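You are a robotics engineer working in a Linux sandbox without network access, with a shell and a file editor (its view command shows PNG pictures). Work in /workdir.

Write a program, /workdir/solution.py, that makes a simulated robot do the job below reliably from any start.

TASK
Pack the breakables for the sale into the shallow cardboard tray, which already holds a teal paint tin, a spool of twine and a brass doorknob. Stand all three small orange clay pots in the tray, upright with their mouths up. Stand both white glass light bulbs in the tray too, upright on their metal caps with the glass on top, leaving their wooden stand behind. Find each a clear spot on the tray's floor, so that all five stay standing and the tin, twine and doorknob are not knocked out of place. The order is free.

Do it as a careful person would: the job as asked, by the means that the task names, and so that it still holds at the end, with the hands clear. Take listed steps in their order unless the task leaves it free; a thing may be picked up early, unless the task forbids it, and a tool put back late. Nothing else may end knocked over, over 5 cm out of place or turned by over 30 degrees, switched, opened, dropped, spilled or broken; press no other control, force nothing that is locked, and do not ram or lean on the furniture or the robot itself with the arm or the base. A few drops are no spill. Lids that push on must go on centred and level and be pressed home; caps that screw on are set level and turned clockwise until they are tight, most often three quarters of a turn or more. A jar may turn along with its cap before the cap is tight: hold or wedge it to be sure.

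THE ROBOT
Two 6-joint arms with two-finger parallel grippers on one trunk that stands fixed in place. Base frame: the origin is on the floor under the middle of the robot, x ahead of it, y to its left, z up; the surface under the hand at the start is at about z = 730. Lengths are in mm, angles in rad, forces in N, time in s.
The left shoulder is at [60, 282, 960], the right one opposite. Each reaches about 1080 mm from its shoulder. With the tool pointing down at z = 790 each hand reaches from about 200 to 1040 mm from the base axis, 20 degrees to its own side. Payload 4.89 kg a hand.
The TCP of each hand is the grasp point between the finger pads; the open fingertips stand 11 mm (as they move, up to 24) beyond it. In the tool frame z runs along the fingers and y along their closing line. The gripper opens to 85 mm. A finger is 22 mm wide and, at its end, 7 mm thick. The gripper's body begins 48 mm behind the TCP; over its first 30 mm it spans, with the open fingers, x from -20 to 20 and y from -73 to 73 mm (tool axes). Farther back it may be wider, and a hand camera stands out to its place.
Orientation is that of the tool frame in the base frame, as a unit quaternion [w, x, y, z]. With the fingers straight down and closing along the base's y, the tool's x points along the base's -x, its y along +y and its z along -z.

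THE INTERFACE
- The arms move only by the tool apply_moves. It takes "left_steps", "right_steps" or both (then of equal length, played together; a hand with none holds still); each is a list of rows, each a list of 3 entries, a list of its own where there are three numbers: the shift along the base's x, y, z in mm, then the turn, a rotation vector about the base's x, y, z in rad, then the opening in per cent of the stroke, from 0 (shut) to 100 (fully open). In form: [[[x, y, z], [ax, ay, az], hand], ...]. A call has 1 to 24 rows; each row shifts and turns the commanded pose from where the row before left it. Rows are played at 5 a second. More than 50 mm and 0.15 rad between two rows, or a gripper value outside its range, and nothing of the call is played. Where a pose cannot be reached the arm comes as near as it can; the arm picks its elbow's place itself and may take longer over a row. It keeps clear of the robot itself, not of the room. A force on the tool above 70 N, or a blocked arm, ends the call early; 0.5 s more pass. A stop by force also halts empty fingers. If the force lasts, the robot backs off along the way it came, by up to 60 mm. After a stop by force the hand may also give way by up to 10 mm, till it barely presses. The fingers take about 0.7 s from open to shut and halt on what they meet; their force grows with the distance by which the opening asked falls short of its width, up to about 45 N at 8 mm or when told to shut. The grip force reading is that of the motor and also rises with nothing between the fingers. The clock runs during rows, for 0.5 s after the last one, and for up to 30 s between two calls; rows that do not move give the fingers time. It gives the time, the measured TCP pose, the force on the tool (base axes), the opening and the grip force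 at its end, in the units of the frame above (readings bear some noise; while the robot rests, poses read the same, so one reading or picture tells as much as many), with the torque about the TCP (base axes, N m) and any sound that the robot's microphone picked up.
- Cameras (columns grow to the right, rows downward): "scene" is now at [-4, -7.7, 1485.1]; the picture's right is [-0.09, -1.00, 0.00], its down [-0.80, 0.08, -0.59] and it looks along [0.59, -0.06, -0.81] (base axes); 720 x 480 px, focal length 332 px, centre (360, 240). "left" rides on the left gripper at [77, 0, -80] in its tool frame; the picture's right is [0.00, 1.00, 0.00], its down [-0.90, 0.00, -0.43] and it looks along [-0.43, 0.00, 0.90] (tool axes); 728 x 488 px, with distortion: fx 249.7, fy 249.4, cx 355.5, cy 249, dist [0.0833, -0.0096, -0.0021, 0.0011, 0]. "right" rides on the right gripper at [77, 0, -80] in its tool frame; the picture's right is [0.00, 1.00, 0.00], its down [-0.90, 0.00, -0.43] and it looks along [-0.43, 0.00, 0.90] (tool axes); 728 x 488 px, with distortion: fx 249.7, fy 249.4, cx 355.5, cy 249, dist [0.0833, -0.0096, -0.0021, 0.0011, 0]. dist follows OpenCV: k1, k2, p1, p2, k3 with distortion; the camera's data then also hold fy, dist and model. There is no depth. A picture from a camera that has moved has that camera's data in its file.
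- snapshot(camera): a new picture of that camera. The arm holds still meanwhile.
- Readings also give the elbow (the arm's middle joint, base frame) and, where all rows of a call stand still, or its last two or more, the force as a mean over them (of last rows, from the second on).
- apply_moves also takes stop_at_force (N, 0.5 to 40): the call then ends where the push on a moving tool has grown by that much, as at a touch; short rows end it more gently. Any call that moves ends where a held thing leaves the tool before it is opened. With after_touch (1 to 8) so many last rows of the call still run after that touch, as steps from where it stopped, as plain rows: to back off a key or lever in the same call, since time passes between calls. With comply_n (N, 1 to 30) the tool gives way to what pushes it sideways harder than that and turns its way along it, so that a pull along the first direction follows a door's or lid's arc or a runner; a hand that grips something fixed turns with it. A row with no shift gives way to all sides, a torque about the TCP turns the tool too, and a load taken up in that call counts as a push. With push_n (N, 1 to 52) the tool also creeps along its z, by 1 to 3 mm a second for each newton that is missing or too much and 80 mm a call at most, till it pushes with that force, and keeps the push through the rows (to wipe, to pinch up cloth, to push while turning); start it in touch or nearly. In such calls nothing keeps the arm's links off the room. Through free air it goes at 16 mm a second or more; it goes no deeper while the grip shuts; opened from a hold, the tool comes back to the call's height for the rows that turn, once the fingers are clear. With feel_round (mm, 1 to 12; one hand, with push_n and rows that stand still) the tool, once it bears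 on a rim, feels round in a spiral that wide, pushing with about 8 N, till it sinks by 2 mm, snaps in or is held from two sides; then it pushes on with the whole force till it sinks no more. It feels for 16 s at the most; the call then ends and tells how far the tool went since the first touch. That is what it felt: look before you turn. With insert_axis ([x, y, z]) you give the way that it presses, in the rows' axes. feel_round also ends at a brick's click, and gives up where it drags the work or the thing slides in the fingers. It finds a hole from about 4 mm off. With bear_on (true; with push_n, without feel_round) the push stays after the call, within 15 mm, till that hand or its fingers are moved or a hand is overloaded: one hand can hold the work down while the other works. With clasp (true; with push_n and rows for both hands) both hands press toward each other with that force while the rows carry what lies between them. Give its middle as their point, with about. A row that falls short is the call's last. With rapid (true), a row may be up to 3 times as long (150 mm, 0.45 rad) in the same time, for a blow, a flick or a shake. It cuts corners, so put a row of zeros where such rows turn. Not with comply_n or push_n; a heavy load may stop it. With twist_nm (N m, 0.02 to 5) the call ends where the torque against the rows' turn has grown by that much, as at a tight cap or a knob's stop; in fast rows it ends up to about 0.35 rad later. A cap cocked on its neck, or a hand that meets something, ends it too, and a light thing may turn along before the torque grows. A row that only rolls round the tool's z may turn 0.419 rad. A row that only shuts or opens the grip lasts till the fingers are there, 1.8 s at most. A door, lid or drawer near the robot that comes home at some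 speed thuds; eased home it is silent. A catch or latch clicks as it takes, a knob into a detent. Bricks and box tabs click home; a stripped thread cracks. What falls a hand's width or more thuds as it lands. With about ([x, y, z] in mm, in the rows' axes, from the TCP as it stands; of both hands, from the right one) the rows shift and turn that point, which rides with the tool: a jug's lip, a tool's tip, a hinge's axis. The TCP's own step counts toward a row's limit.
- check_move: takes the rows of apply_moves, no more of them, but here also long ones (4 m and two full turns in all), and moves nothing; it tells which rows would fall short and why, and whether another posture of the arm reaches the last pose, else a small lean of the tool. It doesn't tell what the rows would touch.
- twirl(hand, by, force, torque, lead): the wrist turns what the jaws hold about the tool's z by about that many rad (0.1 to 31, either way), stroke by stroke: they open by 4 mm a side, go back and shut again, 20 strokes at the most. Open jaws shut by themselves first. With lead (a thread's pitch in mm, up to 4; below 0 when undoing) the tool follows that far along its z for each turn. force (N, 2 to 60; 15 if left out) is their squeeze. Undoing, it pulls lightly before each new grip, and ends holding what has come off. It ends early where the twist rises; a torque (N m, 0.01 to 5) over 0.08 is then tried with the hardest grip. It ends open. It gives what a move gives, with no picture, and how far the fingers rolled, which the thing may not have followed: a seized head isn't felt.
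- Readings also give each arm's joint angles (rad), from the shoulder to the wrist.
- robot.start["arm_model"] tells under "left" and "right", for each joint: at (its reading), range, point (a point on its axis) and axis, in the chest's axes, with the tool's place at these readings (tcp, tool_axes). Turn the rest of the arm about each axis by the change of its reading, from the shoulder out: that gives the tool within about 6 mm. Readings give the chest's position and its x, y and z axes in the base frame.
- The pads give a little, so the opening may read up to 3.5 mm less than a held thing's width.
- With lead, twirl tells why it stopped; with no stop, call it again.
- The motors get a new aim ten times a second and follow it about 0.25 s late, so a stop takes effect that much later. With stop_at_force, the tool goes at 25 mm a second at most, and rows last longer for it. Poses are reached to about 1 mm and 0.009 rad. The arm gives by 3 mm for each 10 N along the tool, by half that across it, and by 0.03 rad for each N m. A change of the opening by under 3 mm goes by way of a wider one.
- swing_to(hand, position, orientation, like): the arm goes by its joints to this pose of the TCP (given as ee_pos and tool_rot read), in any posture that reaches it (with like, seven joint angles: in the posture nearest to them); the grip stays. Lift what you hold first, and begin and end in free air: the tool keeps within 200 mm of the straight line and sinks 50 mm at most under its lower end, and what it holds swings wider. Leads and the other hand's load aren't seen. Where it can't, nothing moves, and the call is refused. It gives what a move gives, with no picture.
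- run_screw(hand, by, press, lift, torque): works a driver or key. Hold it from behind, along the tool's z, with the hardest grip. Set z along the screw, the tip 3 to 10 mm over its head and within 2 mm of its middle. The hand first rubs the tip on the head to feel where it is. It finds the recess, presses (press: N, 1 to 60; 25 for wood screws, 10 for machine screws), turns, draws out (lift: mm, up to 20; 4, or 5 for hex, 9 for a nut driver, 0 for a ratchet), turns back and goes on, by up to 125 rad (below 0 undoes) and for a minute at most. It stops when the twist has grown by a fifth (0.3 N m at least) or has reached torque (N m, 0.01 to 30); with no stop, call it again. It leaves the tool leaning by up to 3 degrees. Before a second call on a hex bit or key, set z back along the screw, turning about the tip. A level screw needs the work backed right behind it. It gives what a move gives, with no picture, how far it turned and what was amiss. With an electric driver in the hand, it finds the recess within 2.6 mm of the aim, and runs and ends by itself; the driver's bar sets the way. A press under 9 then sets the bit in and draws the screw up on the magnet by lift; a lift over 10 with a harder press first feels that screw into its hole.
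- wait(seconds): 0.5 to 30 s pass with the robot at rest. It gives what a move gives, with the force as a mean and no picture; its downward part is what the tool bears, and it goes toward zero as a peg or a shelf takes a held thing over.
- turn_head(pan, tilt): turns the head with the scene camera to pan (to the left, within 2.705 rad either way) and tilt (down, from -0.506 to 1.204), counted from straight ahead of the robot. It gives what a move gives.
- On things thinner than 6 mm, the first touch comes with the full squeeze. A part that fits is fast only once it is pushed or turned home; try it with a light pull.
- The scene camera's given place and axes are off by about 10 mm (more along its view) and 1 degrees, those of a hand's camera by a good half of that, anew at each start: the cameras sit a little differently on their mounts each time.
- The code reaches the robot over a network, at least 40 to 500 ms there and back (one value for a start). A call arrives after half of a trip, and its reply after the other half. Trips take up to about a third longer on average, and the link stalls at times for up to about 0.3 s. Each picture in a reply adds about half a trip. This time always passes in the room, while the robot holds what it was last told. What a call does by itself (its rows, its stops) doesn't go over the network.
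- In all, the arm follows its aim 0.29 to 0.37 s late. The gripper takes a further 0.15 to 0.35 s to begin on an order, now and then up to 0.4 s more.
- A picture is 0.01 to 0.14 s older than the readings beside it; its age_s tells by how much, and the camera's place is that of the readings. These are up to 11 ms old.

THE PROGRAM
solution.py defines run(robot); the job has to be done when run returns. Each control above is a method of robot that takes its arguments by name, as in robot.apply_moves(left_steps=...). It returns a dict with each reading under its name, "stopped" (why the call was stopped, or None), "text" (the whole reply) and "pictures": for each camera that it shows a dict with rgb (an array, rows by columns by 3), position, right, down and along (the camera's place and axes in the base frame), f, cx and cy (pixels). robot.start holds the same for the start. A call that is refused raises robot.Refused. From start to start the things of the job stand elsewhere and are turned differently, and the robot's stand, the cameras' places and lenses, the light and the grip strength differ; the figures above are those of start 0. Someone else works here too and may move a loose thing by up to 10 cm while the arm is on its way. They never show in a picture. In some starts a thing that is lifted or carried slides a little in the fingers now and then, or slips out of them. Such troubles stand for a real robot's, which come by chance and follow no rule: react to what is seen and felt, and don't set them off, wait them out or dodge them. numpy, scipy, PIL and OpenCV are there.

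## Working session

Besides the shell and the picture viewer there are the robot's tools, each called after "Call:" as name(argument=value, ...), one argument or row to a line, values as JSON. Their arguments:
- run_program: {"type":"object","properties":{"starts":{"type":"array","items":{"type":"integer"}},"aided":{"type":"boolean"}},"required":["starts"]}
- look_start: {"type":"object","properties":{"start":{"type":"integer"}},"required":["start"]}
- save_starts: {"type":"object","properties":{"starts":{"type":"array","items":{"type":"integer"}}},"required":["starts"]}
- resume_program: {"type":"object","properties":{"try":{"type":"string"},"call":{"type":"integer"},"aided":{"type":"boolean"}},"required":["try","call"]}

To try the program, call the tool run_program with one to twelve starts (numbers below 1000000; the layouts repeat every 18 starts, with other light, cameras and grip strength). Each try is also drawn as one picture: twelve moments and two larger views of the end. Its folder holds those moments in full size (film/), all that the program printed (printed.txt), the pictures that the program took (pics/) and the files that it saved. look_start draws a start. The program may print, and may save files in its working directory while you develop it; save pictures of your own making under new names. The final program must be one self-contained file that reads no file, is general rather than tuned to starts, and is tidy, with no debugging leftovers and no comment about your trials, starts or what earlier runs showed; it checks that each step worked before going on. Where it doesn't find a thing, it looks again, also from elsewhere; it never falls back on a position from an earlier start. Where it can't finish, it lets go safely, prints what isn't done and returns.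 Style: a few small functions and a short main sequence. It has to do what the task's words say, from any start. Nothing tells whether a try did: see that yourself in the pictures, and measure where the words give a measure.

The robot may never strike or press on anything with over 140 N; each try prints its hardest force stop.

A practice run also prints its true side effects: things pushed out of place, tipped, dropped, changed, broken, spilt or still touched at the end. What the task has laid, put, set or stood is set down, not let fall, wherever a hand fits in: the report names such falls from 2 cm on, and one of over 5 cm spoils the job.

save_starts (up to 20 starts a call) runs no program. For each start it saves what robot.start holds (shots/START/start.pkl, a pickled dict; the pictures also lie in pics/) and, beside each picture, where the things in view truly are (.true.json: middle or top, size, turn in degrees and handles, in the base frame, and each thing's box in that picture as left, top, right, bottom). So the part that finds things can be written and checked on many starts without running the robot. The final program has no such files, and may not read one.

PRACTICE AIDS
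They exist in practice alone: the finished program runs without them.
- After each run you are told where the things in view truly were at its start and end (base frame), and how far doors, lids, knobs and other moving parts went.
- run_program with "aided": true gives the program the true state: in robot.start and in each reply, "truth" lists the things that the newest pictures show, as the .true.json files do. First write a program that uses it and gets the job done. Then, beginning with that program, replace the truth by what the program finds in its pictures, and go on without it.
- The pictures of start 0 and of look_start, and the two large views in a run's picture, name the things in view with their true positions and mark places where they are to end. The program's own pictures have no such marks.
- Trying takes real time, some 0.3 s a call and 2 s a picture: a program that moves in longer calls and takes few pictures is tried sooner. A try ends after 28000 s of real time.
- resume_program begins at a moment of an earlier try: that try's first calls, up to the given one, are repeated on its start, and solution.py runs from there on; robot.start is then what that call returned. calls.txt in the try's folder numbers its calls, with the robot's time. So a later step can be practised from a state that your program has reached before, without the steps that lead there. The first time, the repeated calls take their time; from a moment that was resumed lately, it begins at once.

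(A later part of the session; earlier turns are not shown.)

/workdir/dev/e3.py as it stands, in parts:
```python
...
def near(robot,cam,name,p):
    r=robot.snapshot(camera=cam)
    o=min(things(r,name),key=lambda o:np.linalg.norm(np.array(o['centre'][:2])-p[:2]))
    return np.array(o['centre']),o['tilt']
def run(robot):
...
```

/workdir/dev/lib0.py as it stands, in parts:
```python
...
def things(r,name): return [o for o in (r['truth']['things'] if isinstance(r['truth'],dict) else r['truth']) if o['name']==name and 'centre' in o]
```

Call:
run_program(
  starts=[1,2,3,4,5,6],
  aided=true,
)

```text
start 1: the program ran to its end; ended at 112 s after 73 calls; force stops 0; side effects: none; picture: runs/004_start1/film.png
truly, at the start (base frame, mm): clay pot middle [477.0, -471.0, 765.0], turned 106.0 degrees; cob tray top [475.0, -100.0, 734.0], turned -90.0 degrees; clay pot middle [353.0, 204.0, 765.0], turned -102.0 degrees; clay pot middle [563.0, 187.0, 765.0], turned 176.0 degrees; light bulb middle [900.0, 20.0, 788.0], turned -90.0 degrees; light bulb middle [900.0, -60.0, 788.0], turned -90.0 degrees; enamel tin middle [543.0, -225.0, 783.0], turned 180.0 degrees; twine spool middle [400.0, -235.0, 764.0], turned 180.0 degrees; brass doorknob middle [467.0, -240.0, 764.0], turned 180.0 degrees; right screw middle [720.0, 225.0, 806.0], slid to 0.0 (shut 0.0, open 24.0); left screw middle [720.0, 335.0, 806.0], slid to 0.0 (shut 0.0, open 24.0); screw block middle [720.0, 280.0, 760.0], turned -90.0 degrees; chair leg middle [625.0, -440.0, 750.0], turned -90.0 degrees; chair rail middle [710.0, -441.0, 742.0], turned 176.0 degrees; sale ticket middle [650.0, 70.0, 731.0], turned -92.0 degrees; long screwdriver middle [659.0, -111.0,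 742.0], turned -85.0 degrees
truly, at the end (base frame, mm): clay pot middle [426.0, -144.0, 769.0], turned 106.0 degrees; clay pot middle [444.0, -59.0, 769.0], turned -105.0 degrees; clay pot middle [420.0, 24.0, 769.0], turned 171.0 degrees; light bulb middle [538.0, 5.0, 784.0], turned -73.0 degrees; light bulb middle [538.0, -101.0, 784.0], turned -67.0 degrees; enamel tin middle [543.0, -225.0, 783.0], turned 180.0 degrees; twine spool middle [400.0, -235.0, 764.0], turned 180.0 degrees; brass doorknob middle [467.0, -240.0, 764.0], turned 180.0 degrees; chair leg middle [625.0, -440.0, 750.0], turned -90.0 degrees; sold stamp middle [640.0, 570.0, 769.0], turned -100.0 degrees; chair rail middle [710.0, -441.0, 742.0], turned 176.0 degrees; dead battery box middle [760.0, 490.0, 767.0], turned -90.0 degrees; screw block middle [720.0, 280.0, 760.0], turned -90.0 degrees; right screw middle [720.0, 225.0, 806.0], slid to 0.0 (shut 0.0, open 24.0); earth strap middle [670.0, -650.0, 737.0], turned -95.0 degrees; cob tray middle [475.0, -100.0, 757.0], turned -90.0 degrees
truly, parts that move: right screw slides from 0 (shut) to 24 (open) mm: 0 at the start, 0 to 0 on the way, 0 at the end; left screw slides from 0 (shut) to 24 (open) mm: 0 at the start, 0 to 0 on the way, 0 at the end; cash box lock turns from 0 (shut) to 90 (open) degrees: 0 at the start, 0 to 0 on the way, 0 at the end; bulb tester test key slides from 0 (shut) to 4 (open) mm: -0 at the start, -0 to -0 on the way, -0 at the end; cell tester probe slides from 0 (shut) to 22 (open) mm: -0 at the start, -0 to -0 on the way, -0 at the end
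w l
        new: [('light bulb', (538.0, 5.0, 784.0), 0)]
stopped stopped in row 13 (left hand): the force on the tool changed by as much as was asked; the commanded pose now lies on the row's line, as far along as the tool got
#54 apply_moves t=82.7 left n=2 p=[537.6, 4.5, 807.4] w=71.3 gf=0.1 F=[0.4, 0.4, -0.1]
#55 apply_moves t=83.9 left n=2 p=[503.9, 5.2, 858.4] w=71.3 gf=0.1 F=[-0.7, 0.1, -0.2]
#56 apply_moves t=85.3 left n=2 p=[503.8, 6.1, 928.5] w=71.3 gf=0.0 F=[0.8, -0.5, -0.3]
#57 apply_moves t=87.8 left n=8 p=[815.7, -46.0, 917.2] w=73.7 gf=0.0 F=[0.0, 0.1, 0.2]
#58 apply_moves t=89.0 left n=2 p=[864.6, -44.0, 870.5] w=73.7 gf=0.1 F=[-1.1, 0.4, -0.8]
#59 snapshot t=None
#60 apply_moves t=91.0 left n=5 p=[900.6, -62.4, 811.8] w=73.7 gf=0.0 F=[-0.3, -0.1, 0.7]
#61 apply_moves t=92.1 left n=1 p=[899.4, -59.0, 810.8] w=73.7 gf=0.3 F=[-0.1, -0.2, -0.4]
#62 apply_moves t=94.4 left n=2 p=[899.4, -59.1, 811.2] w=58.8 gf=32.8 F=[0.0, -0.5, 1.3]
        new: [('light bulb', (900.0, -60.0, 789.0), 0)]
#63 apply_moves t=96.0 left n=4 p=[899.6, -61.1, 846.7] w=58.8 gf=33.2 F=[-0.4, -0.2, 0.1]
        new: [('light bulb', (901.0, -62.0, 824.0), 0)]
#64 apply_moves t=97.3 left n=2 p=[847.9, -59.3, 905.5] w=58.8 gf=33.4 F=[0.2, 0.7, 0.0]
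        new: [('light bulb', (849.0, -60.0, 883.0), 0)]
#65 apply_moves t=99.5 left n=7 p=[539.1, -102.4, 903.8] w=58.8 gf=33.4 F=[-0.5, 0.2, 0.1]
        new: [('light bulb', (540.0, -103.0, 881.0), 1)]
#66 apply_moves t=100.7 left n=2 p=[536.2, -97.2, 836.8] w=58.8 gf=33.0 F=[0.0, 0.2, -0.9]
        new: [('light bulb', (537.0, -97.0, 814.0), 1)]
#67 snapshot t=None
#68 apply_moves t=104.1 left n=14 p=[537.6, -100.2, 807.2] w=58.8 gf=33.0 F=[-0.2, 0.3, 2.2] STOP stopped in row 12 (left hand): the force on the tool changed by as much as was asked; the commanded pose now l
        new: [('light bulb', (539.0, -100.0, 785.0), 1)]
stopped stopped in row 12 (left hand): the force on the tool changed by as much as was asked; the commanded pose now lies on the row's line, as far along as the tool got
#69 apply_moves t=105.8 left n=2 p=[537.6, -100.2, 807.2] w=71.7 gf=0.2 F=[-0.6, -0.1, 0.7]
        new: [('light bulb', (538.0, -101.0, 784.0), 0)]
#70 apply_moves t=107.0 left n=2 p=[503.5, -100.4, 855.7] w=71.7 gf=0.1 F=[-0.2, 0.2, 0.6]
#71 apply_moves t=108.2 left n=2 p=[503.8, -98.5, 925.8] w=71.7 gf=0.1 F=[-0.3, 0.4, 0.0]
#72 apply_moves t=111.7 left n=13 p=[452.2, 445.5, 999.4] w=71.7 gf=0.1 F=[0.1, -0.3, 0.4]
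#73 snapshot t=None

start 2: the program ran to its end; ended at 142 s after 97 calls; force stops 0; side effects: none; picture: runs/004_start2/film.png
truly, at the start (base frame, mm): clay pot middle [533.0, -557.0, 765.0], turned -71.0 degrees; cob tray top [475.0, -100.0, 734.0], turned -90.0 degrees; clay pot middle [453.0, 244.0, 765.0], turned -27.0 degrees; clay pot middle [424.0, 424.0, 765.0], turned 145.0 degrees; light bulb middle [900.0, 20.0, 788.0], turned -90.0 degrees; light bulb middle [900.0, -60.0, 788.0], turned -90.0 degrees; enamel tin middle [543.0, -225.0, 783.0], turned 180.0 degrees; twine spool middle [400.0, -235.0, 764.0], turned 180.0 degrees; brass doorknob middle [467.0, -240.0, 764.0], turned 180.0 degrees; left screw middle [720.0, 335.0, 806.0], slid to 0.0 (shut 0.0, open 24.0); right screw middle [720.0, 225.0, 806.0], slid to 0.0 (shut 0.0, open 24.0); screw block middle [720.0, 280.0, 760.0], turned -90.0 degrees; cob tray middle [475.0, -100.0, 757.0], turned -90.0 degrees; dead battery box middle [760.0, 490.0, 767.0], turned -90.0 degrees; torch battery middle [894.0, 250.0, 760.0], turned -84.0 degrees; long screwdriver middle [659.0, -111.0, 742.0], turned -85.0 degrees
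truly, at the end (base frame, mm): clay pot middle [423.0, -146.0, 769.0], turned -69.0 degrees; clay pot middle [425.0, 26.0, 769.0], turned -22.0 degrees; clay pot middle [445.0, -60.0, 769.0], turned 148.0 degrees; light bulb middle [538.0, 4.0, 784.0], turned -63.0 degrees; light bulb middle [537.0, -100.0, 784.0], turned -61.0 degrees; enamel tin middle [543.0, -224.0, 783.0], turned 180.0 degrees; twine spool middle [400.0, -234.0, 764.0], turned 180.0 degrees; brass doorknob middle [467.0, -239.0, 764.0], turned 180.0 degrees; chair leg middle [625.0, -440.0, 750.0], turned -90.0 degrees; sold stamp middle [640.0, 570.0, 769.0], turned -100.0 degrees; chair rail middle [710.0, -441.0, 742.0], turned 176.0 degrees; dead battery box middle [760.0, 490.0, 767.0], turned -90.0 degrees; earth strap middle [670.0, -650.0, 737.0], turned -95.0 degrees; screw block middle [720.0, 280.0, 760.0], turned -90.0 degrees; right screw middle [720.0, 225.0, 806.0], slid to 0.0 (shut 0.0, open 24.0); cob tray middle [475.0, -99.0, 757.0], turned -90.0 degrees
truly, parts that move: left screw slides from 0 (shut) to 24 (open) mm: 0 at the start, 0 to 0 on the way, 0 at the end; right screw slides from 0 (shut) to 24 (open) mm: 0 at the start, 0 to 0 on the way, 0 at the end; cash box lock turns from 0 (shut) to 90 (open) degrees: 0 at the start, 0 to 0 on the way, 0 at the end; bulb tester test key slides from 0 (shut) to 4 (open) mm: -0 at the start, -0 to -0 on the way, -0 at the end; cell tester probe slides from 0 (shut) to 22 (open) mm: -0 at the start, -0 to -0 on the way, -0 at the end
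y as much as was asked; the commanded pose now l
        new: [('light bulb', (537.0, 5.0, 785.0), 1)]
stopped stopped in row 12 (left hand): the force on the tool changed by as much as was asked; the commanded pose now lies on the row's line, as far along as the tool got
#78 apply_moves t=114.2 left n=2 p=[537.4, 5.2, 808.1] w=71.4 gf=0.1 F=[-0.3, -0.2, 0.3]
        new: [('light bulb', (538.0, 4.0, 784.0), 0)]
#79 apply_moves t=115.3 left n=2 p=[503.7, 5.4, 858.6] w=71.4 gf=0.1 F=[0.3, -0.7, -0.3]
#80 apply_moves t=116.5 left n=2 p=[504.2, 4.6, 928.4] w=71.4 gf=0.1 F=[-0.3, -0.4, 0.0]
#81 apply_moves t=118.6 left n=7 p=[815.1, -45.9, 921.6] w=73.1 gf=0.0 F=[-0.5, -1.4, 0.8]
#82 apply_moves t=119.8 left n=2 p=[864.2, -45.8, 869.1] w=73.6 gf=0.1 F=[0.4, 0.8, 0.1]
#83 snapshot t=None
#84 apply_moves t=121.7 left n=5 p=[901.0, -58.8, 810.3] w=73.4 gf=0.1 F=[0.2, -0.1, 0.4]
#85 apply_moves t=122.7 left n=1 p=[899.9, -60.2, 810.6] w=73.4 gf=0.1 F=[0.8, 0.0, 0.8]
#86 apply_moves t=124.8 left n=2 p=[899.9, -60.2, 811.0] w=58.8 gf=34.2 F=[0.1, -0.7, 0.6]
#87 apply_moves t=126.4 left n=4 p=[899.6, -60.3, 846.0] w=58.8 gf=33.9 F=[0.1, 0.4, -0.7]
        new: [('light bulb', (900.0, -60.0, 824.0), 0)]
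#88 apply_moves t=127.7 left n=2 p=[850.5, -60.3, 906.7] w=58.7 gf=32.8 F=[-0.5, 0.8, -0.2]
        new: [('light bulb', (851.0, -60.0, 884.0), 0)]
#89 apply_moves t=130.1 left n=8 p=[536.4, -100.1, 903.5] w=57.7 gf=30.8 F=[0.3, 0.1, -1.2]
        new: [('light bulb', (536.0, -100.0, 881.0), 0)]
#90 apply_moves t=131.2 left n=2 p=[536.6, -100.3, 834.9] w=57.7 gf=30.9 F=[0.1, 0.8, -0.6]
        new: [('light bulb', (537.0, -100.0, 812.0), 0)]
#91 snapshot t=None
#92 apply_moves t=134.6 left n=14 p=[537.2, -100.6, 807.0] w=57.7 gf=30.8 F=[-0.3, 0.4, 1.1] STOP stopped in row 13 (left hand): the force on the tool changed by as much as was asked; the commanded pose now l
        new: [('light bulb', (537.0, -100.0, 784.0), 0)]
stopped stopped in row 13 (left hand): the force on the tool changed by as much as was asked; the commanded pose now lies on the row's line, as far along as the tool got
#93 apply_moves t=136.1 left n=2 p=[537.2, -100.6, 807.0] w=72.1 gf=0.0 F=[0.7, 0.7, -0.9]
#94 apply_moves t=137.3 left n=2 p=[505.1, -100.1, 857.3] w=72.1 gf=0.0 F=[-0.2, -0.7, -0.1]
#95 apply_moves t=138.4 left n=2 p=[504.6, -100.5, 926.9] w=72.1 gf=0.1 F=[0.5, 0.4, -0.2]
#96 apply_moves t=141.8 left n=13 p=[449.6, 450.2, 999.9] w=72.1 gf=0.2 F=[-0.2, 0.5, -0.3]
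#97 snapshot t=None

start 3: the program ran to its end; ended at 124 s after 75 calls; force stops 0; side effects: claypot tipped; claypot tipped; claypot was dropped, not set down; claypot was dropped, not set down; clay pot was let fall 9 cm into its place; clay pot was let fall 7 cm into its place; picture: runs/004_start3/film.png
truly, at the start (base frame, mm): clay pot middle [387.0, -499.0, 765.0], turned 53.0 degrees; cob tray top [475.0, -50.0, 734.0], turned -90.0 degrees; clay pot middle [364.0, 257.0, 765.0], turned -9.0 degrees; clay pot middle [394.0, 494.0, 765.0], turned -122.0 degrees; light bulb middle [900.0, 70.0, 788.0], turned -90.0 degrees; light bulb middle [900.0, -10.0, 788.0], turned -90.0 degrees; enamel tin middle [543.0, -175.0, 783.0], turned 180.0 degrees; twine spool middle [400.0, -185.0, 764.0], turned 180.0 degrees; brass doorknob middle [467.0, -190.0, 764.0], turned 180.0 degrees; left screw middle [720.0, 385.0, 806.0], slid to 0.0 (shut 0.0, open 24.0); right screw middle [720.0, 275.0, 806.0], slid to 0.0 (shut 0.0, open 24.0); screw block middle [720.0, 330.0, 760.0], turned -90.0 degrees; dead battery box middle [760.0, 540.0, 767.0], turned -90.0 degrees; sale ticket middle [650.0, 120.0, 731.0], turned -92.0 degrees; chair leg middle [625.0, -390.0, 750.0], turned -90.0 degrees; cob tray middle [475.0, -50.0, 757.0], turned -90.0 degrees
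truly, at the end (base frame, mm): clay pot middle [423.0, -94.0, 769.0], turned 54.0 degrees; cob tray top [475.0, -50.0, 734.0], turned -90.0 degrees; clay pot middle [426.0, 191.0, 761.0], turned -6.0 degrees; clay pot middle [409.0, 420.0, 761.0], turned -148.0 degrees; light bulb middle [537.0, 55.0, 784.0], turned -76.0 degrees; light bulb middle [537.0, -50.0, 784.0], turned -65.0 degrees; enamel tin middle [543.0, -175.0, 783.0], turned -180.0 degrees; twine spool middle [400.0, -185.0, 764.0], turned -180.0 degrees; brass doorknob middle [467.0, -190.0, 764.0], turned -180.0 degrees; chair leg middle [625.0, -390.0, 750.0], turned -90.0 degrees; sold stamp middle [640.0, 620.0, 769.0], turned -100.0 degrees; chair rail middle [710.0, -391.0, 742.0], turned 176.0 degrees; earth strap middle [670.0, -600.0, 737.0], turned -95.0 degrees; right screw middle [720.0, 275.0, 806.0], slid to 0.0 (shut 0.0, open 24.0); screw block middle [720.0, 330.0, 760.0], turned -90.0 degrees; dead battery box middle [760.0, 540.0, 767.0], turned -90.0 degrees
truly, parts that move: left screw slides from 0 (shut) to 24 (open) mm: 0 at the start, 0 to 0 on the way, 0 at the end; right screw slides from 0 (shut) to 24 (open) mm: 0 at the start, 0 to 0 on the way, 0 at the end; cash box lock turns from 0 (shut) to 90 (open) degrees: 0 at the start, 0 to 0 on the way, 0 at the end; bulb tester test key slides from 0 (shut) to 4 (open) mm: -0 at the start, -0 to -0 on the way, -0 at the end; cell tester probe slides from 0 (shut) to 22 (open) mm: -0 at the start, -0 to -0 on the way, -0 at the end
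 on the tool changed by as much as was asked; the commanded pose now lies on the row's line, as far along as the tool got
#56 apply_moves t=91.6 left n=2 p=[537.5, 54.9, 806.4] w=72.6 gf=0.0 F=[0.5, -0.7, -0.5]
        new: [('light bulb', (537.0, 55.0, 784.0), 0)]
#57 apply_moves t=93.0 left n=2 p=[505.0, 53.3, 856.4] w=72.6 gf=0.1 F=[0.4, -0.3, 0.7]
#58 apply_moves t=94.4 left n=2 p=[504.3, 53.4, 925.6] w=72.6 gf=0.0 F=[-0.3, -0.8, 0.2]
#59 apply_moves t=96.9 left n=7 p=[813.0, 2.2, 918.0] w=73.1 gf=0.0 F=[0.2, -0.9, 0.7]
#60 apply_moves t=98.3 left n=2 p=[865.0, 5.4, 871.3] w=73.1 gf=0.1 F=[-0.9, 0.7, 0.4]
#61 snapshot t=None
#62 apply_moves t=100.8 left n=5 p=[900.0, -11.7, 812.9] w=73.1 gf=0.0 F=[0.3, 0.0, 0.2]
#63 apply_moves t=102.0 left n=1 p=[899.5, -10.7, 809.7] w=73.1 gf=0.0 F=[-0.4, 0.1, -0.5]
#64 apply_moves t=104.8 left n=2 p=[899.5, -10.7, 810.1] w=59.2 gf=37.1 F=[0.6, 0.3, -0.4]
        new: [('light bulb', (900.0, -11.0, 789.0), 0)]
#65 apply_moves t=106.6 left n=4 p=[900.7, -10.4, 845.3] w=58.5 gf=33.3 F=[0.9, 1.0, 0.0]
        new: [('light bulb', (901.0, -10.0, 824.0), 0)]
#66 apply_moves t=108.0 left n=2 p=[851.5, -10.0, 905.0] w=58.5 gf=33.4 F=[-0.6, 0.0, 0.2]
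        new: [('light bulb', (852.0, -10.0, 883.0), 1)]
#67 apply_moves t=110.6 left n=8 p=[536.6, -49.3, 905.7] w=58.5 gf=33.4 F=[-0.6, 0.1, -0.9]
        new: [('light bulb', (537.0, -49.0, 884.0), 1)]
#68 apply_moves t=112.1 left n=2 p=[537.0, -50.1, 836.4] w=58.5 gf=33.3 F=[-0.4, 0.2, -0.6]
        new: [('light bulb', (537.0, -50.0, 815.0), 1)]
#69 snapshot t=None
        new: [('light bulb', (537.0, -50.0, 814.0), 1)]
#70 apply_moves t=115.8 left n=14 p=[536.5, -50.6, 806.1] w=58.5 gf=33.7 F=[0.5, 0.0, 0.8] STOP stopped in row 12 (left hand): the force on the tool changed by as much as was asked; the commanded pose now l
        new: [('light bulb', (537.0, -51.0, 785.0), 1)]
stopped stopped in row 12 (left hand): the force on the tool changed by as much as was asked; the commanded pose now lies on the row's line, as far along as the tool got
#71 apply_moves t=117.6 left n=2 p=[536.4, -50.6, 806.1] w=71.6 gf=0.1 F=[-0.9, 0.0, -0.7]
        new: [('light bulb', (537.0, -50.0, 784.0), 0)]
#72 apply_moves t=119.0 left n=2 p=[504.3, -52.1, 854.3] w=71.6 gf=0.0 F=[0.2, 0.4, -0.5]
#73 apply_moves t=120.4 left n=2 p=[503.6, -51.4, 924.9] w=71.6 gf=0.0 F=[0.1, -0.3, 0.5]
#74 apply_moves t=123.8 left n=12 p=[449.2, 451.3, 1000.5] w=71.6 gf=0.0 F=[0.3, 0.2, 0.5]
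#75 snapshot t=None

start 4: the program ran to its end; ended at 138 s after 78 calls; force stops 0; side effects: none; picture: runs/004_start4/film.png
truly, at the start (base frame, mm): clay pot middle [424.0, -469.0, 765.0], turned 166.0 degrees; cob tray top [475.0, -100.0, 734.0], turned -90.0 degrees; clay pot middle [566.0, 243.0, 765.0], turned 92.0 degrees; clay pot middle [505.0, 379.0, 765.0], turned -108.0 degrees; light bulb middle [900.0, 20.0, 788.0], turned -90.0 degrees; light bulb middle [900.0, -60.0, 788.0], turned -90.0 degrees; enamel tin middle [543.0, -225.0, 783.0], turned 180.0 degrees; twine spool middle [400.0, -235.0, 764.0], turned 180.0 degrees; brass doorknob middle [467.0, -240.0, 764.0], turned 180.0 degrees; chair rail middle [710.0, -441.0, 742.0], turned 176.0 degrees; chair leg middle [625.0, -440.0, 750.0], turned -90.0 degrees; iron weight middle [900.0, -300.0, 764.0], turned -90.0 degrees; iron weight middle [900.0, -230.0, 759.0], turned -90.0 degrees; right screw middle [720.0, 225.0, 806.0], slid to 0.0 (shut 0.0, open 24.0); long screwdriver middle [659.0, -111.0, 742.0], turned -85.0 degrees; iron weight middle [900.0, -160.0, 754.0], turned -90.0 degrees
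truly, at the end (base frame, mm): clay pot middle [422.0, -146.0, 769.0], turned 166.0 degrees; clay pot middle [424.0, 26.0, 769.0], turned 93.0 degrees; clay pot middle [445.0, -60.0, 769.0], turned -102.0 degrees; light bulb middle [538.0, 4.0, 784.0], turned -73.0 degrees; light bulb middle [538.0, -100.0, 784.0], turned -68.0 degrees; enamel tin middle [543.0, -225.0, 783.0], turned 180.0 degrees; twine spool middle [400.0, -235.0, 764.0], turned 180.0 degrees; brass doorknob middle [467.0, -240.0, 764.0], turned 180.0 degrees; chair leg middle [625.0, -440.0, 750.0], turned -90.0 degrees; sold stamp middle [640.0, 570.0, 769.0], turned -100.0 degrees; left screw middle [720.0, 335.0, 806.0], slid to 0.0 (shut 0.0, open 24.0); chair rail middle [710.0, -441.0, 742.0], turned 176.0 degrees; dead battery box middle [760.0, 490.0, 767.0], turned -90.0 degrees; screw block middle [720.0, 280.0, 760.0], turned -90.0 degrees; earth strap middle [670.0, -650.0, 737.0], turned -95.0 degrees; right screw middle [720.0, 225.0, 806.0], slid to 0.0 (shut 0.0, open 24.0)
truly, parts that move: right screw slides from 0 (shut) to 24 (open) mm: 0 at the start, 0 to 0 on the way, 0 at the end; left screw slides from 0 (shut) to 24 (open) mm: 0 at the start, 0 to 0 on the way, 0 at the end; cash box lock turns from 0 (shut) to 90 (open) degrees: 0 at the start, 0 to 0 on the way, 0 at the end; bulb tester test key slides from 0 (shut) to 4 (open) mm: -0 at the start, -0 to -0 on the way, -0 at the end; cell tester probe slides from 0 (shut) to 22 (open) mm: -0 at the start, -0 to -0 on the way, -0 at the end
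ed stopped in row 12 (left hand): the force on the tool changed by as much as was asked; the commanded pose now lies on the row's line, as far along as the tool got
#59 apply_moves t=103.2 left n=2 p=[537.3, 4.8, 807.8] w=72.1 gf=0.1 F=[-0.4, 0.2, 0.0]
        new: [('light bulb', (538.0, 4.0, 784.0), 0)]
#60 apply_moves t=104.7 left n=2 p=[504.6, 5.3, 858.1] w=72.1 gf=0.0 F=[-0.1, 0.1, -0.2]
#61 apply_moves t=106.2 left n=2 p=[503.4, 5.9, 927.4] w=72.1 gf=0.0 F=[0.1, -0.1, 0.2]
#62 apply_moves t=108.9 left n=8 p=[815.6, -46.3, 919.9] w=73.0 gf=0.0 F=[0.4, -0.3, 0.6]
#63 apply_moves t=110.4 left n=2 p=[863.4, -46.0, 868.8] w=73.0 gf=0.0 F=[0.8, 0.1, -0.5]
#64 snapshot t=None
#65 apply_moves t=113.0 left n=5 p=[901.7, -59.5, 810.8] w=73.0 gf=0.1 F=[0.1, -0.3, -0.5]
#66 apply_moves t=114.5 left n=1 p=[899.5, -60.3, 811.6] w=73.0 gf=0.0 F=[-0.3, -0.2, -0.6]
#67 apply_moves t=117.2 left n=2 p=[899.4, -60.2, 812.0] w=58.7 gf=41.1 F=[0.1, -0.1, -0.1]
        new: [('light bulb', (900.0, -60.0, 789.0), 0)]
#68 apply_moves t=119.1 left n=4 p=[899.5, -60.3, 847.1] w=58.7 gf=41.1 F=[0.5, 0.6, -0.8]
        new: [('light bulb', (900.0, -60.0, 824.0), 0)]
#69 apply_moves t=120.7 left n=2 p=[848.8, -59.1, 907.8] w=58.7 gf=41.1 F=[0.1, -0.4, -0.1]
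        new: [('light bulb', (849.0, -59.0, 884.0), 0)]
#70 apply_moves t=123.2 left n=7 p=[538.0, -101.6, 905.0] w=58.7 gf=40.8 F=[-0.8, -0.4, 0.0]
        new: [('light bulb', (539.0, -101.0, 881.0), 1)]
#71 apply_moves t=124.6 left n=2 p=[536.6, -99.3, 834.3] w=58.7 gf=41.3 F=[0.5, 0.2, -0.4]
        new: [('light bulb', (537.0, -99.0, 811.0), 1)]
#72 snapshot t=None
#73 apply_moves t=128.3 left n=14 p=[536.5, -99.9, 808.1] w=58.7 gf=41.7 F=[0.7, -0.3, 1.2] STOP stopped in row 12 (left hand): the force on the tool changed by as much as was asked; the commanded pose now l
        new: [('light bulb', (537.0, -100.0, 785.0), 0)]
stopped stopped in row 12 (left hand): the force on the tool changed by as much as was asked; the commanded pose now lies on the row's line, as far along as the tool got
#74 apply_moves t=130.4 left n=2 p=[536.4, -99.9, 808.1] w=71.4 gf=0.0 F=[-0.2, 0.7, -0.1]
        new: [('light bulb', (538.0, -100.0, 784.0), 0)]
#75 apply_moves t=132.0 left n=2 p=[503.0, -99.3, 858.4] w=71.4 gf=0.1 F=[0.1, 0.1, 0.9]
#76 apply_moves t=133.4 left n=2 p=[503.4, -99.8, 927.9] w=71.4 gf=0.1 F=[-0.2, -0.5, 0.0]
#77 apply_moves t=137.0 left n=13 p=[450.1, 448.0, 998.5] w=71.4 gf=0.2 F=[0.6, 0.9, 0.2]
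#78 snapshot t=None

start 5: the program ran to its end; ended at 114 s after 78 calls; force stops 0; side effects: clay pot was let fall 2 cm into its place; picture: runs/004_start5/film.png
truly, at the start (base frame, mm): clay pot middle [420.0, -313.0, 765.0], turned -28.0 degrees; cob tray top [475.0, -50.0, 734.0], turned -90.0 degrees; clay pot middle [352.0, 375.0, 765.0], turned -3.0 degrees; clay pot middle [506.0, 500.0, 765.0], turned -44.0 degrees; light bulb middle [900.0, 70.0, 788.0], turned -90.0 degrees; light bulb middle [900.0, -10.0, 788.0], turned -90.0 degrees; enamel tin middle [543.0, -175.0, 783.0], turned 180.0 degrees; twine spool middle [400.0, -185.0, 764.0], turned 180.0 degrees; brass doorknob middle [467.0, -190.0, 764.0], turned 180.0 degrees; left screw middle [720.0, 385.0, 806.0], slid to 0.0 (shut 0.0, open 24.0); right screw middle [720.0, 275.0, 806.0], slid to 0.0 (shut 0.0, open 24.0); screw block middle [720.0, 330.0, 760.0], turned -90.0 degrees; sold stamp middle [640.0, 620.0, 769.0], turned -100.0 degrees; dead battery box middle [760.0, 540.0, 767.0], turned -90.0 degrees; cob tray middle [475.0, -50.0, 757.0], turned -90.0 degrees; cash box key middle [674.0, 710.0, 838.0], turned 180.0 degrees
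truly, at the end (base frame, mm): clay pot middle [423.0, -96.0, 769.0], turned -28.0 degrees; clay pot middle [423.0, 75.0, 769.0], turned -4.0 degrees; clay pot middle [445.0, -10.0, 769.0], turned -46.0 degrees; light bulb middle [537.0, 54.0, 784.0], turned -76.0 degrees; light bulb middle [537.0, -50.0, 784.0], turned -71.0 degrees; enamel tin middle [543.0, -175.0, 783.0], turned 180.0 degrees; twine spool middle [400.0, -184.0, 764.0], turned 180.0 degrees; brass doorknob middle [467.0, -189.0, 764.0], turned 180.0 degrees; chair leg middle [625.0, -390.0, 750.0], turned -90.0 degrees; sold stamp middle [640.0, 620.0, 769.0], turned -100.0 degrees; chair rail middle [710.0, -391.0, 742.0], turned 176.0 degrees; earth strap middle [670.0, -600.0, 737.0], turned -95.0 degrees; right screw middle [720.0, 275.0, 806.0], slid to 0.0 (shut 0.0, open 24.0); screw block middle [720.0, 330.0, 760.0], turned -90.0 degrees; dead battery box middle [760.0, 540.0, 767.0], turned -90.0 degrees
truly, parts that move: left screw slides from 0 (shut) to 24 (open) mm: 0 at the start, 0 to 0 on the way, 0 at the end; right screw slides from 0 (shut) to 24 (open) mm: 0 at the start, 0 to 0 on the way, 0 at the end; cash box lock turns from 0 (shut) to 90 (open) degrees: 0 at the start, 0 to 0 on the way, 0 at the end; cash box handle turns from 0 (shut) to 90 (open) degrees: -0 at the start, -0 to -0 on the way, -0 at the end; cash box lid turns from 0 (shut) to 108 (open) degrees: -0 at the start, -0 to -0 on the way, -0 at the end; bulb tester test key slides from 0 (shut) to 4 (open) mm: -0 at the start, -0 to -0 on the way, -0 at the end; cell tester probe slides from 0 (shut) to 22 (open) mm: -0 at the start, -0 to -0 on the way, -0 at the end
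.0, 785.0), 0)]
stopped stopped in row 12 (left hand): the force on the tool changed by as much as was asked; the commanded pose now lies on the row's line, as far along as the tool got
#59 apply_moves t=86.7 left n=2 p=[537.5, 54.9, 806.8] w=71.6 gf=0.1 F=[-0.2, 0.4, 0.5]
        new: [('light bulb', (537.0, 54.0, 784.0), 0)]
#60 apply_moves t=87.8 left n=2 p=[505.4, 54.6, 856.0] w=71.6 gf=0.1 F=[-0.7, 0.3, 0.3]
#61 apply_moves t=89.0 left n=2 p=[505.2, 54.6, 926.1] w=71.6 gf=0.0 F=[-0.4, -0.4, 0.0]
#62 apply_moves t=91.1 left n=7 p=[813.2, 3.0, 921.9] w=73.3 gf=0.0 F=[-0.8, -0.3, 0.2]
#63 apply_moves t=92.2 left n=2 p=[862.9, 1.7, 869.0] w=73.3 gf=0.1 F=[-0.5, 0.0, 0.2]
#64 snapshot t=None
#65 apply_moves t=94.2 left n=5 p=[901.2, -9.3, 809.9] w=73.3 gf=0.2 F=[0.2, 0.1, -0.3]
#66 apply_moves t=95.2 left n=1 p=[900.0, -9.4, 811.2] w=73.3 gf=0.0 F=[0.3, -0.2, 0.2]
#67 apply_moves t=97.3 left n=2 p=[899.9, -9.5, 811.5] w=59.2 gf=37.0 F=[1.1, 0.0, 0.3]
        new: [('light bulb', (900.0, -10.0, 789.0), 1)]
#68 apply_moves t=98.8 left n=4 p=[899.7, -9.5, 846.5] w=59.2 gf=36.5 F=[0.5, 0.3, 0.2]
        new: [('light bulb', (900.0, -10.0, 824.0), 1)]
#69 apply_moves t=99.9 left n=2 p=[849.9, -9.0, 906.3] w=59.2 gf=36.6 F=[1.2, -0.1, -0.4]
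        new: [('light bulb', (850.0, -10.0, 883.0), 1)]
#70 apply_moves t=102.3 left n=8 p=[536.7, -49.9, 905.1] w=59.2 gf=36.1 F=[0.1, -0.3, -1.0]
        new: [('light bulb', (537.0, -50.0, 882.0), 1)]
#71 apply_moves t=103.4 left n=2 p=[537.5, -51.1, 835.4] w=59.2 gf=36.5 F=[0.3, 0.1, -0.4]
        new: [('light bulb', (538.0, -52.0, 812.0), 1)]
#72 snapshot t=None
#73 apply_moves t=106.7 left n=14 p=[537.4, -49.1, 807.4] w=59.2 gf=36.2 F=[-0.4, -0.7, 0.7] STOP stopped in row 11 (left hand): the force on the tool changed by as much as was asked; the commanded pose now l
        new: [('light bulb', (538.0, -49.0, 785.0), 1)]
stopped stopped in row 11 (left hand): the force on the tool changed by as much as was asked; the commanded pose now lies on the row's line, as far along as the tool got
#74 apply_moves t=108.3 left n=2 p=[537.4, -49.1, 807.4] w=71.9 gf=0.0 F=[-0.1, 0.3, -0.7]
        new: [('light bulb', (537.0, -50.0, 784.0), 0)]
#75 apply_moves t=109.4 left n=2 p=[504.4, -49.5, 857.8] w=71.9 gf=0.0 F=[0.2, 0.2, -0.3]
#76 apply_moves t=110.5 left n=2 p=[505.3, -50.7, 928.4] w=71.9 gf=0.1 F=[0.4, -0.1, 0.9]
#77 apply_moves t=113.8 left n=12 p=[450.0, 451.5, 999.8] w=71.9 gf=0.0 F=[-0.6, -1.0, 0.4]
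#78 snapshot t=None

start 6: the program ran to its end; ended at 132 s after 73 calls; force stops 0; side effects: none; picture: runs/004_start6/film.png
truly, at the start (base frame, mm): clay pot middle [580.0, -553.0, 765.0], turned -42.0 degrees; cob tray top [525.0, -100.0, 734.0], turned -90.0 degrees; clay pot middle [508.0, 155.0, 765.0], turned 36.0 degrees; clay pot middle [658.0, 472.0, 765.0], turned 173.0 degrees; light bulb middle [950.0, 20.0, 788.0], turned -90.0 degrees; light bulb middle [950.0, -60.0, 788.0], turned -90.0 degrees; enamel tin middle [593.0, -225.0, 783.0], turned 180.0 degrees; twine spool middle [450.0, -235.0, 764.0], turned 180.0 degrees; brass doorknob middle [517.0, -240.0, 764.0], turned 180.0 degrees; right screw middle [770.0, 225.0, 806.0], slid to 0.0 (shut 0.0, open 24.0); left screw middle [770.0, 335.0, 806.0], slid to 0.0 (shut 0.0, open 24.0); screw block middle [770.0, 280.0, 760.0], turned -90.0 degrees; chair leg middle [675.0, -440.0, 750.0], turned -90.0 degrees; sale ticket middle [700.0, 70.0, 731.0], turned -92.0 degrees; chair rail middle [760.0, -441.0, 742.0], turned 176.0 degrees; long screwdriver middle [709.0, -111.0, 742.0], turned -85.0 degrees
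truly, at the end (base frame, mm): clay pot middle [472.0, -143.0, 769.0], turned -42.0 degrees; cob tray top [525.0, -100.0, 734.0], turned -90.0 degrees; clay pot middle [474.0, 25.0, 769.0], turned 35.0 degrees; clay pot middle [497.0, -59.0, 769.0], turned 172.0 degrees; light bulb middle [586.0, 5.0, 784.0], turned -74.0 degrees; light bulb middle [587.0, -100.0, 784.0], turned -69.0 degrees; enamel tin middle [593.0, -225.0, 783.0], turned 180.0 degrees; twine spool middle [450.0, -235.0, 764.0], turned 180.0 degrees; brass doorknob middle [517.0, -240.0, 764.0], turned 180.0 degrees; chair leg middle [675.0, -440.0, 750.0], turned -90.0 degrees; sold stamp middle [690.0, 570.0, 769.0], turned -100.0 degrees; chair rail middle [760.0, -441.0, 742.0], turned 176.0 degrees; earth strap middle [720.0, -650.0, 737.0], turned -95.0 degrees; screw block middle [770.0, 280.0, 760.0], turned -90.0 degrees; dead battery box middle [810.0, 490.0, 767.0], turned -90.0 degrees; right screw middle [770.0, 225.0, 806.0], slid to 0.0 (shut 0.0, open 24.0)
truly, parts that move: right screw slides from 0 (shut) to 24 (open) mm: 0 at the start, 0 to 0 on the way, 0 at the end; left screw slides from 0 (shut) to 24 (open) mm: 0 at the start, 0 to 0 on the way, 0 at the end; cash box lock turns from 0 (shut) to 90 (open) degrees: 0 at the start, 0 to 0 on the way, 0 at the end; cash box handle turns from 0 (shut) to 90 (open) degrees: -0 at the start, -0 to -0 on the way, -0 at the end; cash box lid turns from 0 (shut) to 108 (open) degrees: -0 at the start, -0 to -0 on the way, -0 at the end; driver trigger slides from 0 (shut) to 4 (open) mm: -0 at the start, -0 to -0 on the way, -0 at the end; bulb tester test key slides from 0 (shut) to 4 (open) mm: -0 at the start, -0 to -0 on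 the way, -0 at the end; cell tester probe slides from 0 (shut) to 22 (open) mm: -0 at the start, -0 to -0 on the way, -0 at the end
anged by as much as was asked; the commanded pose now lies on the row's line, as far along as the tool got
#54 apply_moves t=98.2 left n=2 p=[585.8, 4.9, 808.0] w=72.6 gf=0.1 F=[-0.6, -0.8, -1.1]
        new: [('light bulb', (586.0, 5.0, 784.0), 0)]
#55 apply_moves t=99.8 left n=2 p=[553.7, 3.1, 857.9] w=72.6 gf=0.0 F=[0.1, -1.2, -0.2]
#56 apply_moves t=101.2 left n=2 p=[555.1, 3.1, 928.6] w=72.6 gf=0.1 F=[0.2, -0.6, 1.0]
#57 apply_moves t=103.7 left n=7 p=[864.2, -42.9, 918.9] w=73.0 gf=0.1 F=[1.5, -0.4, 0.7]
#58 apply_moves t=105.1 left n=2 p=[915.0, -49.0, 869.2] w=73.0 gf=0.1 F=[0.6, 0.5, -0.1]
#59 snapshot t=None
#60 apply_moves t=107.7 left n=5 p=[948.2, -59.4, 811.0] w=73.0 gf=0.1 F=[-0.2, 0.2, -0.7]
#61 apply_moves t=109.0 left n=1 p=[950.2, -60.4, 811.0] w=73.0 gf=0.1 F=[0.0, 0.3, 0.0]
#62 apply_moves t=111.4 left n=2 p=[950.1, -60.4, 811.5] w=59.2 gf=41.0 F=[-0.1, -0.9, -1.2]
        new: [('light bulb', (950.0, -60.0, 789.0), 0)]
#63 apply_moves t=113.2 left n=4 p=[950.2, -60.2, 845.9] w=59.2 gf=41.1 F=[-0.2, 0.6, -0.6]
        new: [('light bulb', (950.0, -60.0, 823.0), 0)]
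#64 apply_moves t=114.7 left n=2 p=[901.5, -58.2, 906.2] w=59.2 gf=41.0 F=[-0.1, -0.5, -0.1]
        new: [('light bulb', (901.0, -58.0, 883.0), 0)]
#65 apply_moves t=117.3 left n=8 p=[586.4, -99.9, 905.8] w=59.2 gf=40.3 F=[1.0, -0.6, -0.3]
        new: [('light bulb', (586.0, -100.0, 883.0), 1)]
#66 apply_moves t=118.7 left n=2 p=[586.8, -102.6, 834.7] w=59.2 gf=40.5 F=[0.6, 1.5, -0.2]
        new: [('light bulb', (587.0, -103.0, 812.0), 1)]
#67 snapshot t=None
        new: [('light bulb', (587.0, -103.0, 811.0), 1)]
#68 apply_moves t=122.6 left n=14 p=[587.0, -99.7, 807.4] w=59.2 gf=40.7 F=[0.6, -0.7, 0.0] STOP stopped in row 12 (left hand): the force on the tool changed by as much as was asked; the commanded pose now l
        new: [('light bulb', (587.0, -100.0, 785.0), 1)]
stopped stopped in row 12 (left hand): the force on the tool changed by as much as was asked; the commanded pose now lies on the row's line, as far along as the tool got
#69 apply_moves t=124.5 left n=2 p=[587.0, -99.7, 807.5] w=71.6 gf=0.1 F=[0.2, 0.2, 0.2]
        new: [('light bulb', (587.0, -100.0, 784.0), 0)]
#70 apply_moves t=125.9 left n=2 p=[553.3, -99.4, 857.5] w=71.6 gf=0.1 F=[0.6, -0.5, 0.2]
#71 apply_moves t=127.4 left n=2 p=[553.6, -98.2, 927.1] w=71.6 gf=0.2 F=[-0.1, 0.3, -0.1]
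#72 apply_moves t=131.0 left n=13 p=[451.0, 448.4, 999.4] w=71.6 gf=0.0 F=[0.3, 0.3, -0.5]
#73 snapshot t=None
```

```bash
cd /workdir/runs; f(){ grep -v '^stopped' $1 | sed 's/apply_moves//; s/the force on the tool changed.*/touch/; s/clay pot/pot/g; s/ F=\[[^]]*\]//' | cut -c1-200; }; f 004_start3/printed.txt | sed -n '18,62p'; echo =====; f 004_start5/printed.txt | grep -n -B8 -A8 LOST; echo ====; f 004_start2/printed.txt | grep -B6 -A3 'LOST\|MOVED'; echo; f 004_start4/printed.txt | grep -B6 -A3 'LOST\|MOVED'
```

```text
        new: [('pot', (423.0, -94.0, 769.0), 0)]
#13  t=23.6 right n=1 p=[424.3, -93.8, 788.2] w=85.3 gf=0.0
#14  t=25.2 right n=3 p=[424.5, -93.7, 887.7] w=85.3 gf=0.2
#15  t=28.0 right n=9 p=[448.9, -450.1, 997.9] w=85.3 gf=0.1
#16  t=30.2 left n=6 p=[362.7, 255.6, 899.1] w=85.0 gf=0.0
#17 snapshot t=None
#18  t=32.1 left n=2 p=[366.2, 258.7, 831.8] w=85.0 gf=0.1
#19  t=33.4 left n=1 p=[363.9, 256.7, 827.4] w=85.0 gf=0.1
#20 snapshot t=None
#21  t=36.6 left n=5 p=[363.2, 256.7, 784.9] w=85.0 gf=0.1
#22  t=38.8 left n=2 p=[363.1, 256.6, 785.3] w=78.4 gf=42.1
#23  t=40.2 left n=2 p=[362.2, 258.1, 871.1] w=78.4 gf=41.6
        new: [('pot', (363.0, 258.0, 851.0), 0)]
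#24  t=42.7 left n=5 p=[425.6, 73.8, 873.5] w=66.7 gf=0.0 STOP stopped in row 5 (left hand): the held thing left the tool; the commanded pose is now the measured one
        new: [('pot', (421.0, 191.0, 762.0), 80)]
LOST
#25  t=44.8 left n=3 p=[425.6, 73.8, 873.4] w=85.3 gf=0.1
        new: [('pot', (426.0, 191.0, 761.0), 82)]
#26 snapshot t=None
#27  t=46.7 left n=2 p=[425.6, 74.7, 933.1] w=85.3 gf=0.2
#28  t=48.3 left n=3 p=[426.1, 190.2, 900.2] w=85.3 gf=0.0
#29 snapshot t=None
LYING
#30  t=51.2 left n=7 p=[392.5, 494.4, 901.4] w=85.3 gf=0.1
#31 snapshot t=None
#32  t=53.2 left n=2 p=[393.4, 494.9, 829.2] w=85.3 gf=0.0
#33  t=54.4 left n=1 p=[394.1, 493.8, 828.1] w=85.3 gf=0.0
#34 snapshot t=None
#35  t=57.6 left n=5 p=[394.9, 492.0, 785.5] w=85.3 gf=0.0
#36  t=59.4 left n=2 p=[394.9, 492.3, 785.9] w=77.2 gf=41.0
        new: [('pot', (394.0, 492.0, 765.0), 0)]
#37  t=60.8 left n=2 p=[394.6, 492.9, 868.9] w=77.2 gf=41.2
        new: [('pot', (394.0, 493.0, 849.0), 0)]
#38  t=61.8 left n=12 p=[395.4, 491.6, 869.2] w=66.6 gf=0.1 STOP stopped in row 1 (left hand): the held thing left the tool; the commanded pose is now the measured one
        new: [('pot', (409.0, 420.0, 761.0), 82)]
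LOST
#39  t=64.0 left n=3 p=[395.1, 492.0, 869.8] w=85.1 gf=0.0
#40 snapshot t=None
#41  t=65.9 left n=2 p=[394.8, 492.1, 930.5] w=85.1 gf=0.1
#42  t=67.4 left n=2 p=[409.9, 420.7, 899.8] w=85.1 gf=0.0
#43 snapshot t=None
LYING
#44  t=71.5 left n=12 p=[813.0, 79.9, 920.3] w=73.3 gf=0.1
#45  t=72.9 left n=2 p=[863.1, 78.5, 868.5] w=73.3 gf=0.0
#46 snapshot t=None
=====
====
#6 snapshot t=None
#7  t=9.6 right n=5 p=[532.9, -556.9, 785.1] w=84.9 gf=0.1
#8  t=11.9 right n=2 p=[532.8, -556.9, 785.5] w=74.8 gf=34.5
#9  t=13.1 right n=2 p=[532.3, -556.8, 871.1] w=63.5 gf=0.0
        new: [('pot', (533.0, -572.0, 765.0), 0)]
#10  t=14.1 right n=10 p=[530.8, -552.3, 869.5] w=66.6 gf=0.0 STOP stopped in row 2 (right hand): the held thing left the tool; the commanded pose is now the measured one
LOST
#11  t=15.8 right n=3 p=[531.0, -552.2, 871.4] w=85.4 gf=0.1
#12 snapshot t=None
#13  t=17.1 right n=2 p=[530.8, -551.7, 931.0] w=85.4 gf=0.0
--
#32 snapshot t=None
#33  t=47.6 left n=5 p=[452.5, 243.9, 784.9] w=85.1 gf=0.0
#34  t=49.8 left n=2 p=[452.4, 244.0, 785.4] w=74.6 gf=34.6
#35  t=51.1 left n=2 p=[451.8, 244.1, 870.2] w=64.3 gf=0.1
        new: [('pot', (454.0, 248.0, 765.0), 0)]
#36  t=51.9 left n=5 p=[452.1, 243.8, 869.7] w=66.9 gf=0.0 STOP stopped in row 1 (left hand): the held thing left the tool; the commanded pose is now the measured one
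LOST
#37  t=53.7 left n=3 p=[452.2, 244.1, 869.7] w=85.1 gf=0.0
#38 snapshot t=None
#39  t=55.0 left n=2 p=[452.0, 243.1, 930.1] w=85.1 gf=0.0

#30 snapshot t=None
#31  t=55.8 left n=2 p=[505.3, 378.1, 830.8] w=85.3 gf=0.0
        new: [('pot', (475.0, 325.0, 765.0), 0)]
#32  t=57.2 left n=1 p=[505.1, 379.1, 827.9] w=85.3 gf=0.0
        new: [('pot', (459.0, 294.0, 765.0), 0)]
#33 snapshot t=None
MOVED
#34  t=59.4 left n=3 p=[457.9, 294.2, 901.1] w=85.3 gf=0.2
#35 snapshot t=None
#36  t=61.4 left n=2 p=[459.7, 293.9, 829.9] w=85.3 gf=0.0
```

```bash
cd /workdir/runs; f(){ grep -v '^stopped' $1 | sed 's/apply_moves//; s/the force on the tool changed.*/touch/; s/clay pot/pot/g; s/ F=\[[^]]*\]//' | cut -c1-170; }; f 004_start5/printed.txt | sed -n '8,62p' | grep -v snapshot; cd ..; 
python3 - <<'EOF'
s=open('dev/e3.py').read()
s="_log=open('log.txt','w')\ndef print(*a):\n    _log.write(' '.join(map(str,a))+'\\n'); _log.flush()\n"+s
s=s.replace("    r=robot.snapshot(camera=cam)\n    o=min","    r=robot.snapshot(camera=cam)\n    if not things(r,name): r=robot.snapshot(camera='scene')\n    o=min")
open('dev/e3.py','w').write(s)
EOF
cat dev/lib0.py dev/e3.py > solution.py
```

```text
#7  t=8.2 right n=5 p=[419.9, -312.4, 784.8] w=85.1 gf=0.1
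#8  t=10.5 right n=2 p=[419.9, -312.4, 785.3] w=75.1 gf=37.2
        new: [('pot', (420.0, -312.0, 765.0), 0)]
#9  t=11.6 right n=2 p=[419.8, -311.4, 869.6] w=75.1 gf=37.4
        new: [('pot', (420.0, -311.0, 850.0), 0)]
#10  t=13.3 right n=5 p=[423.1, -95.6, 874.4] w=75.1 gf=37.4
        new: [('pot', (423.0, -96.0, 855.0), 0)]
#11  t=14.3 right n=1 p=[422.4, -94.6, 830.0] w=75.1 gf=37.4
        new: [('pot', (422.0, -94.0, 810.0), 0)]
#12  t=17.6 right n=13 p=[423.3, -94.7, 789.2] w=75.1 gf=37.3 STOP stopped in row 13 (right hand): touch
        new: [('pot', (423.0, -95.0, 769.0), 0)]
#13  t=18.9 right n=1 p=[423.3, -94.7, 789.2] w=85.1 gf=0.0
#14  t=20.2 right n=3 p=[422.7, -94.6, 889.7] w=85.1 gf=0.0
#15  t=22.8 right n=9 p=[450.3, -450.2, 1000.0] w=85.1 gf=0.1
#16  t=24.3 left n=4 p=[351.7, 374.4, 899.9] w=85.0 gf=0.0
#18  t=25.7 left n=2 p=[351.8, 375.5, 829.9] w=85.0 gf=0.1
#19  t=26.6 left n=1 p=[351.8, 374.5, 827.6] w=85.0 gf=0.0
#21  t=29.3 left n=5 p=[352.5, 375.4, 786.1] w=85.0 gf=0.0
#22  t=31.0 left n=2 p=[352.6, 375.3, 786.3] w=79.5 gf=38.1
#23  t=32.1 left n=2 p=[352.7, 373.8, 869.8] w=79.5 gf=37.3
        new: [('pot', (352.0, 374.0, 849.0), 0)]
#24  t=34.3 left n=7 p=[422.8, 75.4, 876.0] w=79.5 gf=38.4
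        new: [('pot', (423.0, 75.0, 855.0), 0)]
#25  t=35.4 left n=2 p=[423.2, 75.7, 830.4] w=79.5 gf=38.2
        new: [('pot', (423.0, 76.0, 809.0), 0)]
#26  t=38.4 left n=13 p=[423.7, 74.5, 791.1] w=79.5 gf=37.9 STOP stopped in row 12 (left hand): touch
        new: [('pot', (423.0, 75.0, 770.0), 0)]
#27  t=39.7 left n=1 p=[423.8, 75.5, 791.6] w=85.2 gf=0.0
        new: [('cob tray', (475.0, -49.0, 757.0), 0), ('brass doorknob', (467.0, -189.0, 764.0), 0), ('pot', (424.0, 75.0, 769.0), 0), ('pot', (423.0, -94.0, 769.0), 0), 
#28  t=41.1 left n=3 p=[422.3, 74.2, 891.1] w=85.2 gf=0.1
#29  t=43.8 left n=10 p=[506.3, 501.3, 900.4] w=85.2 gf=0.1
#31  t=45.2 left n=2 p=[506.2, 498.9, 829.8] w=85.2 gf=0.1
        new: [('pot', (512.0, 557.0, 765.0), 0)]
#32  t=46.1 left n=1 p=[506.5, 500.6, 828.3] w=85.2 gf=0.1
        new: [('pot', (514.0, 574.0, 765.0), 0)]
MOVED
#34  t=47.8 left n=3 p=[513.7, 574.8, 900.4] w=85.2 gf=0.0
#36  t=49.1 left n=2 p=[513.5, 573.8, 829.3] w=85.2 gf=0.0
#37  t=50.1 left n=1 p=[513.8, 573.8, 827.8] w=85.2 gf=0.0
#39  t=52.8 left n=5 p=[514.8, 573.2, 785.3] w=85.2 gf=0.0
#40  t=54.5 left n=2 p=[514.7, 573.4, 785.2] w=79.1 gf=37.6
        new: [('pot', (514.0, 573.0, 765.0), 0)]
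#41  t=55.6 left n=2 p=[514.3, 573.6, 869.4] w=79.1 gf=37.7
        new: [('pot', (514.0, 574.0, 849.0), 0)]
#42  t=60.0 left n=14 p=[446.5, -9.4, 877.2] w=79.1 gf=37.5
        new: [('pot', (446.0, -10.0, 857.0), 0)]
#43  t=61.3 left n=2 p=[445.0, -10.3, 830.0] w=79.1 gf=37.9
        new: [('pot', (445.0, -10.0, 810.0), 0)]
#44  t=63.3 left n=13 p=[445.3, -10.2, 812.0] w=79.1 gf=38.8 STOP stopped in row 6 (left hand): touch
```

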